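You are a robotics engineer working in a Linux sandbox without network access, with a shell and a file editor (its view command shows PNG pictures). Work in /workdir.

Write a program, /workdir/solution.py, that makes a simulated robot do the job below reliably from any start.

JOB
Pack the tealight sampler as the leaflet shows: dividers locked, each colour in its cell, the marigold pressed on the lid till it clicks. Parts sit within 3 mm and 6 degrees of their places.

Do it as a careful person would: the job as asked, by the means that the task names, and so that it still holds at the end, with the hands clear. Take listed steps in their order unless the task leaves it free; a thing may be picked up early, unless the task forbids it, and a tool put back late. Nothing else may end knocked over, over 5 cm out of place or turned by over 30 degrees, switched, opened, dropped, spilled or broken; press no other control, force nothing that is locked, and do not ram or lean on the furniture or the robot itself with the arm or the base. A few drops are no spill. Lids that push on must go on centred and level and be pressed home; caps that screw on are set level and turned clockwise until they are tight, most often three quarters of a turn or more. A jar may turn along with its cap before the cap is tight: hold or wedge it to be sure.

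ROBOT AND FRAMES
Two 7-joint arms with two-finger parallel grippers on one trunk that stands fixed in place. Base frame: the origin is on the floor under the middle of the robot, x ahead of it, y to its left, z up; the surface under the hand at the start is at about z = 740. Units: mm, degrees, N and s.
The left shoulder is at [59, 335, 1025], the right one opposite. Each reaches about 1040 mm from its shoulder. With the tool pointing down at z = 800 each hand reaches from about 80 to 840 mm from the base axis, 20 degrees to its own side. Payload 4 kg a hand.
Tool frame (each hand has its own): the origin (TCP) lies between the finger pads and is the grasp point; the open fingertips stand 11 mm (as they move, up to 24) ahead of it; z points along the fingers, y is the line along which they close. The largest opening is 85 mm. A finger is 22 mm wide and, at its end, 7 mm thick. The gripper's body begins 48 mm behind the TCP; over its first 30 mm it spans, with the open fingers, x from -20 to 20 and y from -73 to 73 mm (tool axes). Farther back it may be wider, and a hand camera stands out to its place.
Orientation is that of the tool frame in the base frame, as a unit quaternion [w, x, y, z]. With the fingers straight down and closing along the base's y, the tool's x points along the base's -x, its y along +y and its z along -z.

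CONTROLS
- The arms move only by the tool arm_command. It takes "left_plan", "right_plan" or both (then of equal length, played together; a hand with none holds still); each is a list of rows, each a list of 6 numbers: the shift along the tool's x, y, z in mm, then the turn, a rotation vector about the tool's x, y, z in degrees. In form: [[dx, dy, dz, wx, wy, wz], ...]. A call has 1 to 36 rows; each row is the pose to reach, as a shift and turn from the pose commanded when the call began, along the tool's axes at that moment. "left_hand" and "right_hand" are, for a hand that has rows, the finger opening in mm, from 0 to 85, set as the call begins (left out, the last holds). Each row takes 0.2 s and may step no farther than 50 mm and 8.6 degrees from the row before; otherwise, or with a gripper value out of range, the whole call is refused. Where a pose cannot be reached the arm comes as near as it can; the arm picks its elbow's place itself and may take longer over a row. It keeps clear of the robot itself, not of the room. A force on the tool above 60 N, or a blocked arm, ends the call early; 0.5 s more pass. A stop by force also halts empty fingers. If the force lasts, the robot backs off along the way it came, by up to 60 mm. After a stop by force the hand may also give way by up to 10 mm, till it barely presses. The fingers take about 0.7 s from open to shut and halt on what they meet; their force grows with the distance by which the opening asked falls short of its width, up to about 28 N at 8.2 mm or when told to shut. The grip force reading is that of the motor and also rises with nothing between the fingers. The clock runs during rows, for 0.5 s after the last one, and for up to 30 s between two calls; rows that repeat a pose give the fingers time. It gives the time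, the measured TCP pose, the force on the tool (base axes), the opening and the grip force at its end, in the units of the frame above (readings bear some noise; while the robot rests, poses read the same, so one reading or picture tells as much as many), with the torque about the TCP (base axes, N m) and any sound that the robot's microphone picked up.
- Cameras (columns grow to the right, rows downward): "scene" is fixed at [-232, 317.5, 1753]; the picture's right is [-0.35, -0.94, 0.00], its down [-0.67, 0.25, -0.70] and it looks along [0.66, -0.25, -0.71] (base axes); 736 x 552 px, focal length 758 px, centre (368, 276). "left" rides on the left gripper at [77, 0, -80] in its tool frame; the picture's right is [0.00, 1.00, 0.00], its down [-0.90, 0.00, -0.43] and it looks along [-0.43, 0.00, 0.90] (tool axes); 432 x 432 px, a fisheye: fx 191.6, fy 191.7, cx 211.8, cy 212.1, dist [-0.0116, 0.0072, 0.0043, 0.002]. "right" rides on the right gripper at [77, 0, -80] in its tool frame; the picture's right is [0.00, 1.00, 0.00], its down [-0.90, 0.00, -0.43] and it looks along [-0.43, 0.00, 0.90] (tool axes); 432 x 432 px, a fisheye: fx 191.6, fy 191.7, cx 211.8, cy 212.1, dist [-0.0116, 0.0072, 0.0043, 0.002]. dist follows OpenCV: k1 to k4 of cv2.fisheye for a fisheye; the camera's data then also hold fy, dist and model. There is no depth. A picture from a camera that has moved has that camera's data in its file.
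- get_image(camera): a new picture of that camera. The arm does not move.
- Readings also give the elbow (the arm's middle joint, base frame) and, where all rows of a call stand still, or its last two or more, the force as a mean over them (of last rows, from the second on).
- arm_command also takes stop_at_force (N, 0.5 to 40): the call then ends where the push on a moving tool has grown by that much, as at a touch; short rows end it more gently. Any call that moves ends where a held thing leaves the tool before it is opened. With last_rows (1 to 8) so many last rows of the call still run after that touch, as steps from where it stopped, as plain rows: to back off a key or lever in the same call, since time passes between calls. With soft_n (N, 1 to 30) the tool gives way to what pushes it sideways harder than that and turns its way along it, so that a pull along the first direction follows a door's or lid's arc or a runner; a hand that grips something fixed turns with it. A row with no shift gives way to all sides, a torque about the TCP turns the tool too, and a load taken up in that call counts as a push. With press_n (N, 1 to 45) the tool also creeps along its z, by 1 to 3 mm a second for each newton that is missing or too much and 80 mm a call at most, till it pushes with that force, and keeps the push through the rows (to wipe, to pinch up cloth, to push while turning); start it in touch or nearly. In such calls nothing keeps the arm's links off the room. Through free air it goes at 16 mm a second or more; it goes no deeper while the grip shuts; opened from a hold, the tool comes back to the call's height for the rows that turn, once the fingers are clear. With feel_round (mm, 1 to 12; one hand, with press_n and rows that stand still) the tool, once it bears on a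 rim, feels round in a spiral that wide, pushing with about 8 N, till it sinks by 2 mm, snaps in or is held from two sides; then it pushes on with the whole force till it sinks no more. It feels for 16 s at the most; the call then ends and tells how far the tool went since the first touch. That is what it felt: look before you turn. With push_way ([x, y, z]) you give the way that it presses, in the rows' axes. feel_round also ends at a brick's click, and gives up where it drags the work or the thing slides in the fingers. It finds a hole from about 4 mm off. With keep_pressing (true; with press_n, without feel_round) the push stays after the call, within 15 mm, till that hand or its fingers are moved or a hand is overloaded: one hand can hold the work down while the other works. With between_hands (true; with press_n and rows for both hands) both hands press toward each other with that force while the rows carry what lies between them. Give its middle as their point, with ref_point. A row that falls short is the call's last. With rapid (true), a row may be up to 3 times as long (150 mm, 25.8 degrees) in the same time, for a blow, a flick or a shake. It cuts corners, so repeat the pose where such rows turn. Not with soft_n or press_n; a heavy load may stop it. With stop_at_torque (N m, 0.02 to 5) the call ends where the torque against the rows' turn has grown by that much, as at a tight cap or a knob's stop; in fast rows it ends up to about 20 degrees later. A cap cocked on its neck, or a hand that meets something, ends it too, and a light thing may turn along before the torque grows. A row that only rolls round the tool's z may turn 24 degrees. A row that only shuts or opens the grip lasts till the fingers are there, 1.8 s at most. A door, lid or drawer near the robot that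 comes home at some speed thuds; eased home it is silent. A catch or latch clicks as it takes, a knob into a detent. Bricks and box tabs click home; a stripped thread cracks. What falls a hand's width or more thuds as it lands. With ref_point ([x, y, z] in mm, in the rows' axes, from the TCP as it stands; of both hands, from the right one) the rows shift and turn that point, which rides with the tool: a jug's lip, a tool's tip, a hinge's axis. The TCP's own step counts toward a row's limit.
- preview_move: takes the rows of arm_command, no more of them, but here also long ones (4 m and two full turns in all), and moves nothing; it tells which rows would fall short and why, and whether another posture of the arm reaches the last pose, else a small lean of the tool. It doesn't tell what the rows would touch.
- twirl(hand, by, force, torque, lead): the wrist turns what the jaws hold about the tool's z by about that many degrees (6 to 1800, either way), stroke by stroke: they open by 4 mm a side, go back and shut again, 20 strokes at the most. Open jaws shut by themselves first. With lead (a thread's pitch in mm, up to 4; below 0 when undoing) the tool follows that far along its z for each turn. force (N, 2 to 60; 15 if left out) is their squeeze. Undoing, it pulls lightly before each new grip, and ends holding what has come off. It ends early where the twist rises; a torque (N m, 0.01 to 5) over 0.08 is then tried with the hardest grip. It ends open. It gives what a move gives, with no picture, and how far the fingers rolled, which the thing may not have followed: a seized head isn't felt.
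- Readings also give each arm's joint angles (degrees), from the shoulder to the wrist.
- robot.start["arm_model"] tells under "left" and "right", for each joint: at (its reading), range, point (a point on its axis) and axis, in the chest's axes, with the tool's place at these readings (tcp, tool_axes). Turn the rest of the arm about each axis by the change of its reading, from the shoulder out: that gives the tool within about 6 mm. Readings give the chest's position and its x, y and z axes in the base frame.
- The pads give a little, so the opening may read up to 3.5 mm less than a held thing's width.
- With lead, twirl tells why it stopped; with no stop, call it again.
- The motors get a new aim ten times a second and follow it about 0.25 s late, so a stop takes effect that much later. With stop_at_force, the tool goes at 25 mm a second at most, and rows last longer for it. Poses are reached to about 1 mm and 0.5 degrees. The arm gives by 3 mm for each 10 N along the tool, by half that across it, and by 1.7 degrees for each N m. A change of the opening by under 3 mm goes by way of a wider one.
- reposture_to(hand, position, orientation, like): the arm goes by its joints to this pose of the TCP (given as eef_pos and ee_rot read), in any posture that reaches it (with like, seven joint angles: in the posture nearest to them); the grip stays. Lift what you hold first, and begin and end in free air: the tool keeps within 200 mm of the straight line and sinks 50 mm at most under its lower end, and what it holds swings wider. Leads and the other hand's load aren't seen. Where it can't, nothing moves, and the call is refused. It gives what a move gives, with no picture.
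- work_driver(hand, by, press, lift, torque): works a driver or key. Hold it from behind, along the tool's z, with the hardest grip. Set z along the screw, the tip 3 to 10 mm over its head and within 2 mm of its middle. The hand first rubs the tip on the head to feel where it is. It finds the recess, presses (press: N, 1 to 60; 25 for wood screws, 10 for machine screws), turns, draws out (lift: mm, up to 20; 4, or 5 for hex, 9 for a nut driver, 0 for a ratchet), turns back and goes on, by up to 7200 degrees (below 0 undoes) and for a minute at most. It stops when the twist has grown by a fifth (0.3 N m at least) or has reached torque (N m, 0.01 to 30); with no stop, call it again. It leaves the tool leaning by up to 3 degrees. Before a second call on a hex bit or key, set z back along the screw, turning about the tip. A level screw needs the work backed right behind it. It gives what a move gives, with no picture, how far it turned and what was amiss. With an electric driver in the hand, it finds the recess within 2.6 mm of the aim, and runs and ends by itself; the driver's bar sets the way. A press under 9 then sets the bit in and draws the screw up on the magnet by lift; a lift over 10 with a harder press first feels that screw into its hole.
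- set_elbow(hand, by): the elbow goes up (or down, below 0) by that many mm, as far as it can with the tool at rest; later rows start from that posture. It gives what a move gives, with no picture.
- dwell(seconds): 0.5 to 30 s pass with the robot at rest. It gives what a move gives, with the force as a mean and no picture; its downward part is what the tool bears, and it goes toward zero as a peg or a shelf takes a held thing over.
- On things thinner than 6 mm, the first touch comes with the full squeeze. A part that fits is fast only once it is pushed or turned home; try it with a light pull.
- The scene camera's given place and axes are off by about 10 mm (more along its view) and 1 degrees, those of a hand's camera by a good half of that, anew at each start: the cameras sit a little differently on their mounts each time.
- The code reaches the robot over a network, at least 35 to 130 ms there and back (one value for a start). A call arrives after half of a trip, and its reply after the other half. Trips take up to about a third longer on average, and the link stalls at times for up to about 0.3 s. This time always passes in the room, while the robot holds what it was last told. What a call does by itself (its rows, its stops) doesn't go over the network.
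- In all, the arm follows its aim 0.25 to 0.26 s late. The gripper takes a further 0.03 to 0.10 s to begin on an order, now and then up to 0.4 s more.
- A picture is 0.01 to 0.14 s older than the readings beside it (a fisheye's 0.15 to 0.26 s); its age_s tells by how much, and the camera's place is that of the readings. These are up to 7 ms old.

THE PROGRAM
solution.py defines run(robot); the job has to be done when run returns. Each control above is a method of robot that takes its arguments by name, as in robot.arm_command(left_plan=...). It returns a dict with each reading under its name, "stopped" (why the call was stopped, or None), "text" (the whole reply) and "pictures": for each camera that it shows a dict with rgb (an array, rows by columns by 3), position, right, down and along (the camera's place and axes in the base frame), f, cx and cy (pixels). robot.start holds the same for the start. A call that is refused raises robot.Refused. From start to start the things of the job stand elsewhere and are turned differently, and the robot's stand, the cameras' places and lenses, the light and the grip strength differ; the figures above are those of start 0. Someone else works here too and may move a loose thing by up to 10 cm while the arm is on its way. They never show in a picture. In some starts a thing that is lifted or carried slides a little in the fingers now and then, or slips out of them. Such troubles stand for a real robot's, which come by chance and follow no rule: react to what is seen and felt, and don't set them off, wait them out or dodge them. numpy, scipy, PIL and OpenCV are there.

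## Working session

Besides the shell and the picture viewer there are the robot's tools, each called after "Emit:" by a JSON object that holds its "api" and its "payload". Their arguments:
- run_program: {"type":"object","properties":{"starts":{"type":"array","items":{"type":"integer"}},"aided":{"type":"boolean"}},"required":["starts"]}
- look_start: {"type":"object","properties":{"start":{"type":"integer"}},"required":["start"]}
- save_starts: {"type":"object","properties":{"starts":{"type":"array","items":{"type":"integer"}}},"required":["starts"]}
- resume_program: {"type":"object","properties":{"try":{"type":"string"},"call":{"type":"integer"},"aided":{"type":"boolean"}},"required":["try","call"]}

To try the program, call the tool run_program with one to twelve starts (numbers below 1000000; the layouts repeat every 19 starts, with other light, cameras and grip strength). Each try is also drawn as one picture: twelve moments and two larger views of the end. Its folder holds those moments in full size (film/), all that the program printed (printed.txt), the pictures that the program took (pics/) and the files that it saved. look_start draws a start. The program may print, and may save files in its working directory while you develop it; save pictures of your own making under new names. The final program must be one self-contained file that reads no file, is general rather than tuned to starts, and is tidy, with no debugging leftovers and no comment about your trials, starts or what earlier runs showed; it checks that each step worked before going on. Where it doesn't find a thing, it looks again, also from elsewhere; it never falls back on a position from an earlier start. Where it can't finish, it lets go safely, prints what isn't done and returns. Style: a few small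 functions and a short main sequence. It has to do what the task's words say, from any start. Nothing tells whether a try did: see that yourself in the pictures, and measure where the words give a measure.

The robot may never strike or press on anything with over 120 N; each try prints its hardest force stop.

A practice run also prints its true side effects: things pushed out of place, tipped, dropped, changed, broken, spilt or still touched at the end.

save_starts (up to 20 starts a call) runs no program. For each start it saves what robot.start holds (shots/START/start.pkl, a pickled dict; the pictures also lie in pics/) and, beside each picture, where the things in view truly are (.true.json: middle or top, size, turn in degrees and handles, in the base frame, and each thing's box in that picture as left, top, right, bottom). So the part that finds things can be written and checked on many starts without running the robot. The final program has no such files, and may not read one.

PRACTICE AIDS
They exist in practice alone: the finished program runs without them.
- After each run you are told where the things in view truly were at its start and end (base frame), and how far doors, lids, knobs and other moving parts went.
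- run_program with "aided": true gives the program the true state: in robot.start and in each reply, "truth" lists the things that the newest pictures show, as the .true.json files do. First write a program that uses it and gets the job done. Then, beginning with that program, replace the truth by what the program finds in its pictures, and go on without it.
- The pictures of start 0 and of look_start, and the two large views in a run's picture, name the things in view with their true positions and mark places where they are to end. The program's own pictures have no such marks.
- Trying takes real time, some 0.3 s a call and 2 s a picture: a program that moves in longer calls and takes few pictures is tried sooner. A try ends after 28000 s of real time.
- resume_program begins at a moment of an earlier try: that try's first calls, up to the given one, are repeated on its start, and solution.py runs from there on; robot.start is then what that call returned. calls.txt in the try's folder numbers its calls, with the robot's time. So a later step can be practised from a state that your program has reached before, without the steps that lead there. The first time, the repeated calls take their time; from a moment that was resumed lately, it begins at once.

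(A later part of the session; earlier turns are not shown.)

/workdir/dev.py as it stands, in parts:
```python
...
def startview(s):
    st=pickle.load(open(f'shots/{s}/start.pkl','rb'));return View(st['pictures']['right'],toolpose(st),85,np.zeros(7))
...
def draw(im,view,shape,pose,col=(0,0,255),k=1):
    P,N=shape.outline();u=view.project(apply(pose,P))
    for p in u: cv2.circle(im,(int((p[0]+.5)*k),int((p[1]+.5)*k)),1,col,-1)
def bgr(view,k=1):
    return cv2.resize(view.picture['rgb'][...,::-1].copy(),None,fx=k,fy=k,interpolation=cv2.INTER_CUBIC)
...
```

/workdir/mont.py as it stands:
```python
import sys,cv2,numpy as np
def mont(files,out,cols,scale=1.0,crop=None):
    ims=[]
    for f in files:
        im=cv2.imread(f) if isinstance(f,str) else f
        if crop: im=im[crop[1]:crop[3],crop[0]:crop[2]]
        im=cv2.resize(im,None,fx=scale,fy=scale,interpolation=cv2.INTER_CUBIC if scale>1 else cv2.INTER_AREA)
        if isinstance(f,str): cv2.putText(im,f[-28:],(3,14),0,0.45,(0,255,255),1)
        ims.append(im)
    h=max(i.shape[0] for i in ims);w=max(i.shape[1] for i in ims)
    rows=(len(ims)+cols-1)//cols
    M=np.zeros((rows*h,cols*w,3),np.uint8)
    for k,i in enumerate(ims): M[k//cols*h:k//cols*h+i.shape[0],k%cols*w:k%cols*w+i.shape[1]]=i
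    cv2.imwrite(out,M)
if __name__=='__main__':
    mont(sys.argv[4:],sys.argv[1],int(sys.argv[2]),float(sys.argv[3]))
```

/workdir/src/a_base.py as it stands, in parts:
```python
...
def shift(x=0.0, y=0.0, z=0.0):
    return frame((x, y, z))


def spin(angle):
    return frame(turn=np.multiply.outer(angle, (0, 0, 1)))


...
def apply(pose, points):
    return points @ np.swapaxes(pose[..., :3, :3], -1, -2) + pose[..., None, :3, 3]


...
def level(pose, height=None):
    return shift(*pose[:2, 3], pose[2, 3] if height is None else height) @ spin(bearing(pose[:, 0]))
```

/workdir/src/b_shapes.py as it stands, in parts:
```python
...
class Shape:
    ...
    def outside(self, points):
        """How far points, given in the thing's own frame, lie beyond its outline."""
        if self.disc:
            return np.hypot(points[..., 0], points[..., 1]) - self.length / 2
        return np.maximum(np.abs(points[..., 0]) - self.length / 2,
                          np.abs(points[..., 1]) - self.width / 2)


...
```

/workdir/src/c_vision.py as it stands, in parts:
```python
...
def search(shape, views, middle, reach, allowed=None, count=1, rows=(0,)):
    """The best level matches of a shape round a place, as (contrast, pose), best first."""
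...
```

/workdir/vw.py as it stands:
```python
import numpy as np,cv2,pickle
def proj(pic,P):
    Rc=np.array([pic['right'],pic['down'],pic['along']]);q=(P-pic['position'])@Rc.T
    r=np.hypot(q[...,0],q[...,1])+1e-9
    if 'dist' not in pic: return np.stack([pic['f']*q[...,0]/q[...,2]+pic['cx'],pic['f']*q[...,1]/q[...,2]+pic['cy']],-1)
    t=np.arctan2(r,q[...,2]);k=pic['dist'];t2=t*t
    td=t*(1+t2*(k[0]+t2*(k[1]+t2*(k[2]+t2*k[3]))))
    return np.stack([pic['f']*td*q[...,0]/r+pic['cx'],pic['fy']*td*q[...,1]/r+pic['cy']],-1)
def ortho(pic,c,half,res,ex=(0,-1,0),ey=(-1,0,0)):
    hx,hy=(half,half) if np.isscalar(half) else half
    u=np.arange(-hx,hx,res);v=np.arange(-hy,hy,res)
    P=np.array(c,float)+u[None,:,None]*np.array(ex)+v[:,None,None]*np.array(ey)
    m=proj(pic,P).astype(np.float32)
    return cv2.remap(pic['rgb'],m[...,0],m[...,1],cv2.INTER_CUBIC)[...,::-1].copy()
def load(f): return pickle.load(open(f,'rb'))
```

View /workdir/v/a.png

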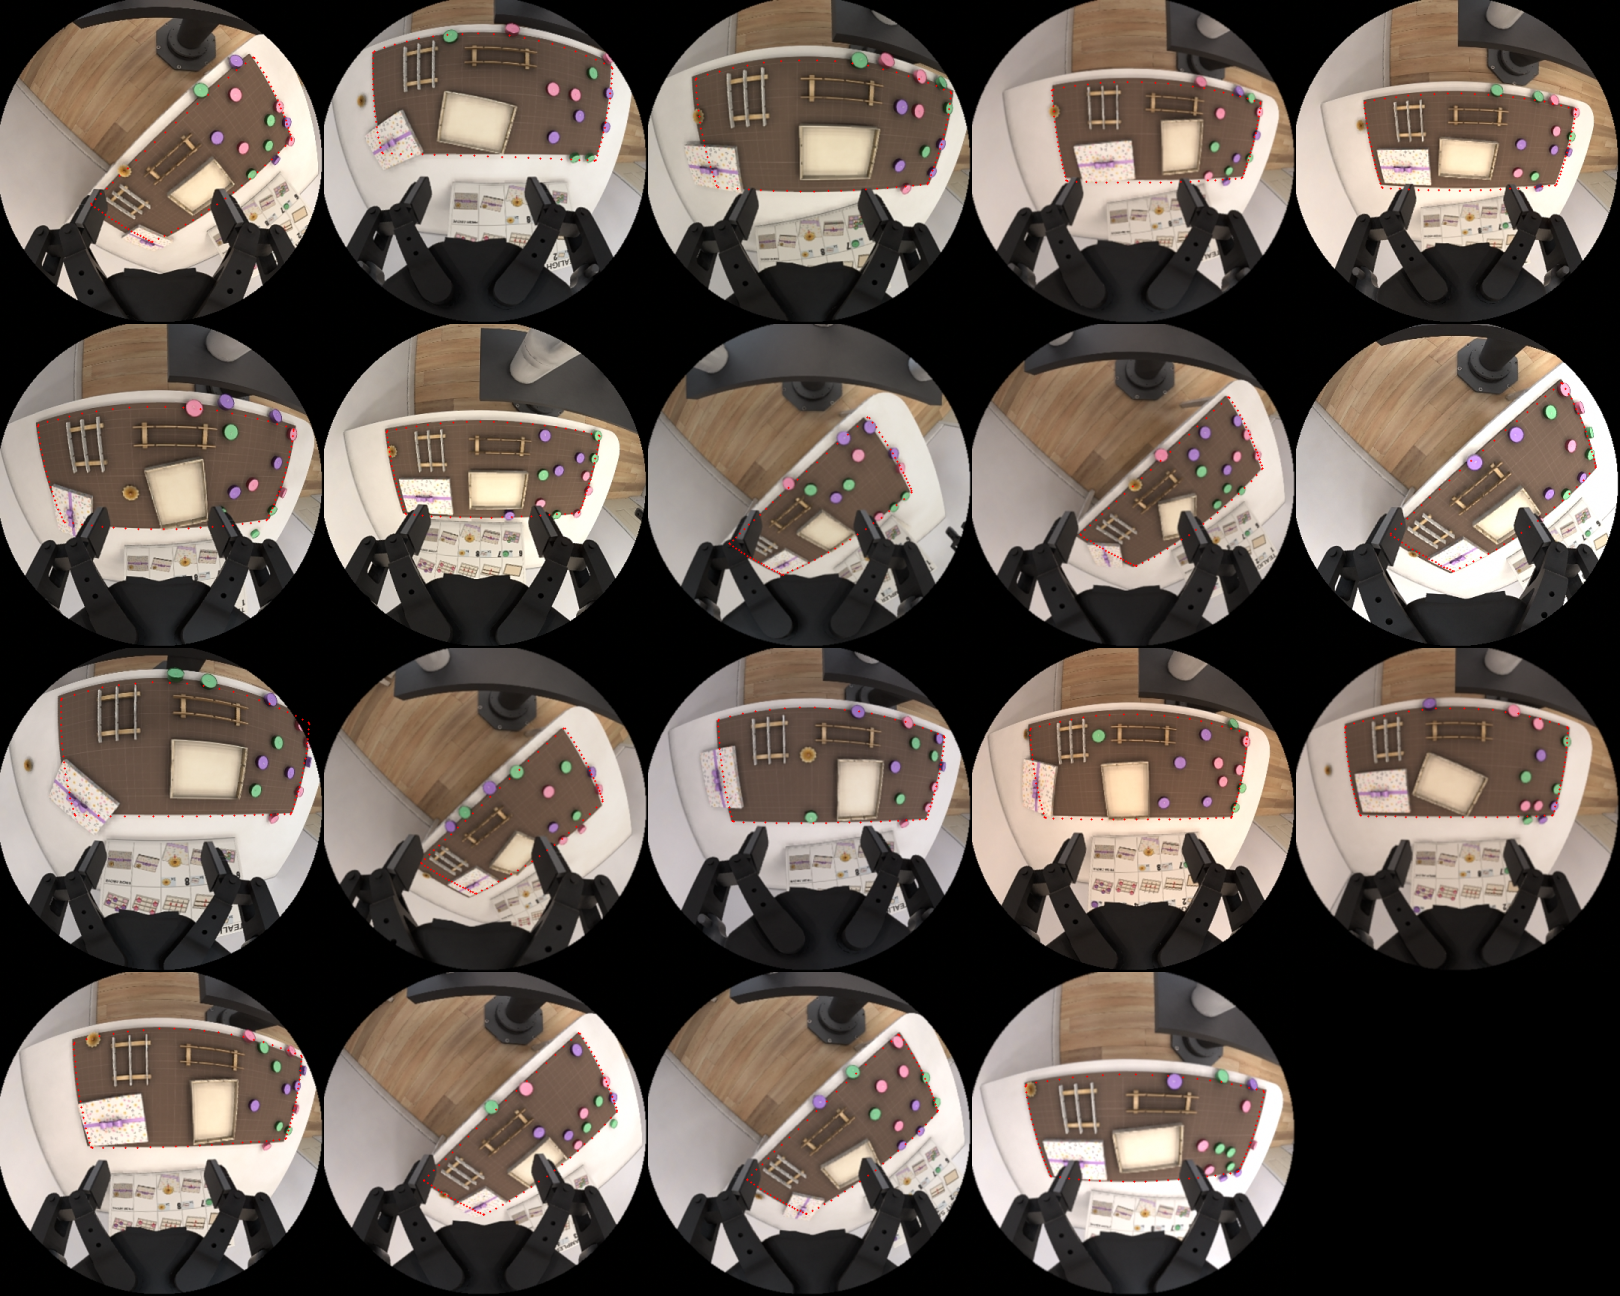

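```bash
cd /workdir; cat > t2.py <<'EOF'
from dev import *
from vw import proj
from scipy.optimize import least_squares
pic=pickle.load(open('shots/8/start.pkl','rb'))['pictures']['scene']
def ground(u,z=740):
    d=np.array(pic['along'])+np.array(pic['right'])*(u[0]-pic['cx'])/pic['f']+np.array(pic['down'])*(u[1]-pic['cy'])/pic['f'];return pic['position']+d*(z-pic['position'][2])/d[2]
a=ground((344,195));b=ground((250,250));n=np.cross([0,0,1],a-b);n/=norm(n)
r=least_squares(lambda x:proj(pic,a+n*x[0]+[0,0,x[1]])-(298,58),[100,250]);print('leaflet back,up',r.x,r.fun,a,n)
ims=[]
for s in (1,2,3,4,5,6,10,12,13,14,15,18,0,9,11):
    v=startview(s);t0=time.time()
    (c,M),=search(MAT,[v],shift(550,-200,748),400)
    M,q=fit(MAT,M,[v],(10,10,0,0,0,3))
    if M[:2,1]@M[:2,3]<0:M=M@spin(180)
    def zone(g):
        l=apply(inv(M),g);return (abs(l[...,0])<520)&(l[...,1]<205)&(l[...,1]>-215)
    im=bgr(v);out=[]
    (c,L),(c2,_)=search(RIBBON,[v],level(M,763),560,zone,2);out+=['lid %.2f %.2f'%(c,c2)];draw(im,v,LID,L)
    nolid=lambda g:zone(g)&(LID.outside(apply(inv(L),g))>15)
    (c,T),(c2,_)=search(TRAY,[v],level(M,765),400,nolid,2);out+=['tray %.2f %.2f'%(c,c2)];draw(im,v,TRAY,T)
    free=lambda g:nolid(g)&(TRAY.outside(apply(inv(T),g))>15)&(MAT.outside(apply(inv(M),g))<0)
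    for sh,rows in ((SHORT,(-42,0,42)),(LONG,(-20,20))):
        (c,D),(c2,_)=search(sh,[v],level(M,762),400,free,2,rows);out+=['div %.2f %.2f'%(c,c2)]
        for r in rows: draw(im,v,sh,D@shift(y=r),(255,0,0))
    for sh,n in ((ROSE,4),(LAVENDER,4),(MINT,4),(MARIGOLD,1)):
        m=search(sh,[v],level(M,756),560,nolid,n+1);out+=[' '.join('%.2f'%c for c,_ in m[max(0,n-2):])]
        for c,D in m[:n]: draw(im,v,sh,D,(0,255,255))
    print(s,' | '.join(out),'%.1fs'%(time.time()-t0));ims.append(im)
mont(ims,'v/a.png',5,0.85,crop=(0,0,432,330))
EOF
python3 t2.py
```

```text
leaflet back,up [124.61 268.45] [-0. -0.] [936.51 103.53 740.  ] [ 0.77  0.63 -0.  ]
1 lid 0.29 0.25 | tray 0.33 0.24 | div 0.35 0.26 | div 0.23 0.23 | 0.32 0.14 0.14 | 0.33 0.32 0.08 | 0.35 0.32 0.00 | 0.15 0.01 14.6s
2 lid 0.24 0.20 | tray 0.39 0.27 | div 0.32 0.24 | div 0.21 0.21 | 0.27 0.21 0.18 | 0.30 0.28 0.08 | 0.29 0.21 0.07 | 0.20 0.01 15.9s
3 lid 0.19 0.17 | tray 0.40 0.27 | div 0.28 0.21 | div 0.22 0.20 | 0.28 0.27 0.16 | 0.30 0.05 0.04 | 0.32 0.30 0.03 | 0.17 0.00 17.1s
4 lid 0.19 0.16 | tray 0.41 0.26 | div 0.32 0.24 | div 0.27 0.26 | 0.26 0.25 0.17 | 0.33 0.04 0.03 | 0.34 0.32 0.00 | 0.17 0.01 14.3s
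5 lid 0.07 0.06 | tray 0.34 0.24 | div 0.31 0.24 | div 0.26 0.22 | 0.27 0.27 0.15 | 0.11 0.05 0.05 | 0.00 0.00 0.00 | 0.22 0.01 14.3s
6 lid 0.20 0.17 | tray 0.46 0.31 | div 0.37 0.25 | div 0.25 0.23 | 0.25 0.12 0.11 | 0.34 0.33 0.04 | 0.31 0.03 0.01 | 0.20 0.01 13.4s
10 lid 0.25 0.20 | tray 0.40 0.31 | div 0.35 0.27 | div 0.24 0.24 | 0.17 0.17 0.11 | 0.19 0.11 0.07 | 0.33 0.31 0.04 | 0.15 0.02 15.1s
12 lid 0.24 0.20 | tray 0.33 0.24 | div 0.33 0.24 | div 0.25 0.25 | 0.23 0.22 0.12 | 0.32 0.28 0.11 | 0.32 0.29 0.02 | 0.16 0.00 16.2s
13 lid 0.18 0.15 | tray 0.34 0.23 | div 0.32 0.25 | div 0.23 0.23 | 0.27 0.25 0.14 | 0.35 0.34 0.00 | 0.32 0.31 0.00 | 0.06 0.01 16.0s
14 lid 0.22 0.19 | tray 0.34 0.20 | div 0.23 0.16 | div 0.17 0.16 | 0.25 0.25 0.14 | 0.35 0.34 0.03 | 0.35 0.34 0.00 | 0.11 0.00 13.2s
15 lid 0.25 0.22 | tray 0.39 0.27 | div 0.41 0.30 | div 0.26 0.26 | 0.30 0.24 0.16 | 0.28 0.08 0.07 | 0.30 0.29 0.02 | 0.19 0.02 13.2s
18 lid 0.11 0.11 | tray 0.44 0.27 | div 0.34 0.24 | div 0.24 0.21 | 0.18 0.12 0.08 | 0.11 0.10 0.06 | 0.11 0.01 0.00 | 0.14 0.00 18.6s
0 lid 0.06 0.05 | tray 0.34 0.23 | div 0.20 0.16 | div 0.14 0.14 | 0.19 0.08 0.08 | 0.03 0.02 0.01 | 0.31 0.01 0.00 | 0.23 0.01 18.0s
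9 lid 0.12 0.12 | tray 0.28 0.26 | div 0.28 0.20 | div 0.18 0.17 | 0.20 0.18 0.14 | 0.29 0.27 0.13 | 0.28 0.27 0.12 | 0.14 0.01 18.7s
11 lid 0.07 0.07 | tray 0.27 0.22 | div 0.11 0.09 | div 0.11 0.10 | 0.12 0.08 0.07 | 0.32 0.06 0.05 | 0.36 0.30 0.01 | 0.01 0.01 16.7s
```

View /workdir/v/a.png

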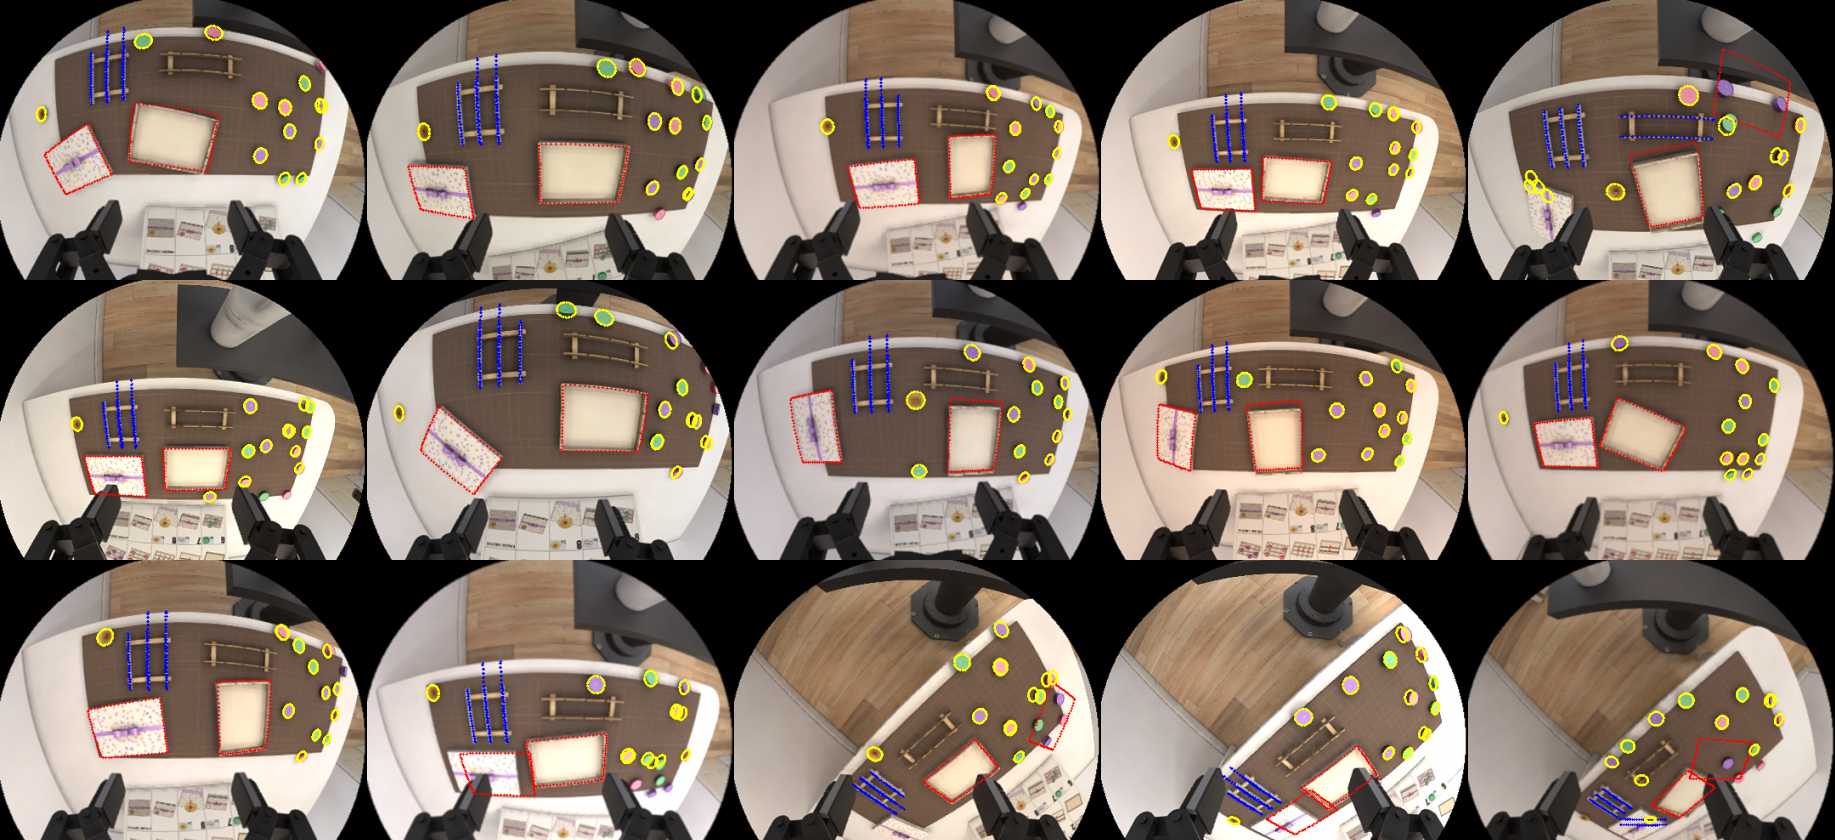

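```bash
cd /workdir; grep -v err runs/007_start6/log.txt | cut -c1-125 | sed -n '1,16p;17,26p'; cut -c1-110 runs/009_start6/log.txt | head -14
```

```text
down [ 324.4 -394.3  785. ] F [-0.1 -0.1  0.2] T [0.   0.02 0.  ] gap 15.5 0.1 |  {"right joints allow a turn about the tool'
shut [ 324.4 -394.3  785.1] F [ 0.2 -1.   0.3] T [-0.03  0.02  0.02] gap 1.9 20.6 |  {'left_mean force': [0.05, 0.21, -0.15],
up [ 324.  -394.2  830.8] F [-0.5  0.4  0.1] T [0.   0.01 0.01] gap 1.9 21.0 |  {"right joints allow a turn about the tool's 
ins [ 476.8 -393.7  784.3] F [ 0.2 -0.2  0.1] T [ 0.    0.   -0.02] gap 1.9 20.6 | stopped in row 13 (right hand): the force 
    vs home [ 0.29  0.5   0.7  -0.   -0.    0.15]
press [ 476.9 -393.7  784.3] F [ 0.7 -0.1  0.8] T [-0.02 -0.03  0.  ] gap 1.9 20.4 | stopped in row 7 (right hand): the force
    vs home [ 0.39  0.5   0.7  -0.   -0.    0.15]
open [ 476.6 -393.9  784.2] F [-0.5 -0.8  0.8] T [-0.01 -0.03 -0.02] gap 11.9 0.0 |  {'left_mean force': [-0.09, 0.04, 0.2], 
down [ 286.  -393.9  786.1] F [-0.5 -0.7 -0.1] T [ 0.02  0.   -0.01] gap 16.3 0.0 |  {"right joints allow a turn about the to
shut [ 284.8 -394.   785.9] F [-2.   1.2  0.4] T [-0.01  0.06  0.04] gap 1.9 20.3 |  {'left_mean force': [-0.12, -0.03, -0.55
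up [ 284.3 -394.2  830.3] F [-0.1  0.2  0.2] T [-0.03  0.    0.  ] gap 0.0 21.5 | stopped in row 6 (right hand): the held thi
ins [ 432.6 -394.1  778.7] F [ 0.  -0.3  0.4] T [0.01 0.01 0.  ] gap 0.0 21.5 |  {"right joints allow a turn about the tool's
    vs home [ 0.09 -0.2  -5.7  -0.32  0.    0.15]
press [ 432.7 -394.3  776.6] F [-0.8 -0.1  0.9] T [0.02 0.03 0.01] gap 0.0 16.1 | stopped in row 9 (right hand): the force on
    vs home [ 0.19 -0.4  -7.8  -0.32  0.    0.15]
open [ 432.7 -394.1  776.9] F [ 0.6 -0.2  1.7] T [ 0.04 -0.03 -0.04] gap 12.0 0.1 |  {'left_mean force': [0.46, -0.15, 0.02],
down [ 317.3 -572.3  784.1] F [ 0.7  0.6 -0.3] T [ 0.   -0.01  0.  ] gap 15.8 0.0 |  {"right joints allow a turn about the to
shut [ 317.3 -572.4  784. ] F [-0.2  0.3  0.6] T [0.01 0.02 0.02] gap 2.1 19.8 |  {'left_mean force': [0.03, 0.12, -0.04], 'r
up [ 317.9 -571.3  828.9] F [-0.1 -0.4  0.3] T [ 0.   -0.01  0.03] gap 2.1 19.5 |  {"right joints allow a turn about the tool
ins [ 453.5 -353.8  782.9] F [-1.1  0.   0. ] T [ 0.01  0.05 -0.01] gap 2.1 19.8 | stopped in row 14 (right hand): the force 
    vs home [ 1.3   0.2   0.4  -0.    0.    0.04]
press [ 453.5 -354.   782.8] F [0.6 0.2 0.2] T [-0.02  0.08  0.06] gap 2.1 19.8 | stopped in row 7 (right hand): the force on
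    vs home [ 1.3  -0.    0.3  -0.    0.    0.04]
open [ 452.8 -354.7  783. ] F [-0.6  0.   0.9] T [-0.04  0.01  0.  ] gap 12.0 0.0 |  {'left_mean force': [0.28, -0.21, -0.2],
down [ 319.8 -613.7  784.3] F [0.3 0.1 0.5] T [-0.01  0.02  0.01] gap 16.5 0.1 |  {"right joints allow a turn about the tool'
shut [ 319.7 -614.1  784.3] F [-0.6 -2.4  0.4] T [-0.05  0.01  0.03] gap 2.3 19.2 |  {'left_mean force': [-0.02, -0.03, -0.08
lid down [ 484.5 -654.6  790.6] F [-1.   0.1  0. ] gap 35.9 0.1 |  
shut [ 484.7 -654.7  791.7] F [-0.9  0.5  4.4] gap 16.3 25.4 |  
up [ 484.  -654.9  836.7] F [-1.   0.2 -0.3] gap 16.3 25.9 |  
on [ 454.7 -400.1  798.7] F [-0.5  0.2  1.4] gap 16.3 26.2 | stopped in row 14 (right hand): the force on  
[ 0.56 -0.44 -1.    0.   -0.16 -0.16]
press [ 454.7 -400.1  798.7] F [-0.9 -0.3  1.2] gap 16.3 25.6 | stopped in row 9 (right hand): the force on t 
[ 0.56 -0.44 -1.    0.   -0.16 -0.16]
m touch [ 310.7 -762.4  786.5] F [-0.6 -0.7  0.3] gap 23.9 0.2 | stopped in row 8 (right hand): the force on t
shut [ 311.4 -763.   788. ] F [ 0.1  0.3 -0.1] gap 0.0 20.3 |  
up [ 311.4 -761.9  858.7] F [ 0.2  0.  -1.1] gap 0.0 20.1 |  
[ 0.03 -0.32 12.    0.16 -0.28  0.2 ]
press2 [ 496.  -461.2  805.9] F [ 0.2  0.9 -0.4] gap 0.0 20.2 |  
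[ 0.73 -0.42 -5.1   0.16 -0.28  0.2 ]
press5 [ 495.7 -461.2  798.7] F [0.2 0.7 3.5] gap 0.0 21.0 |  
```

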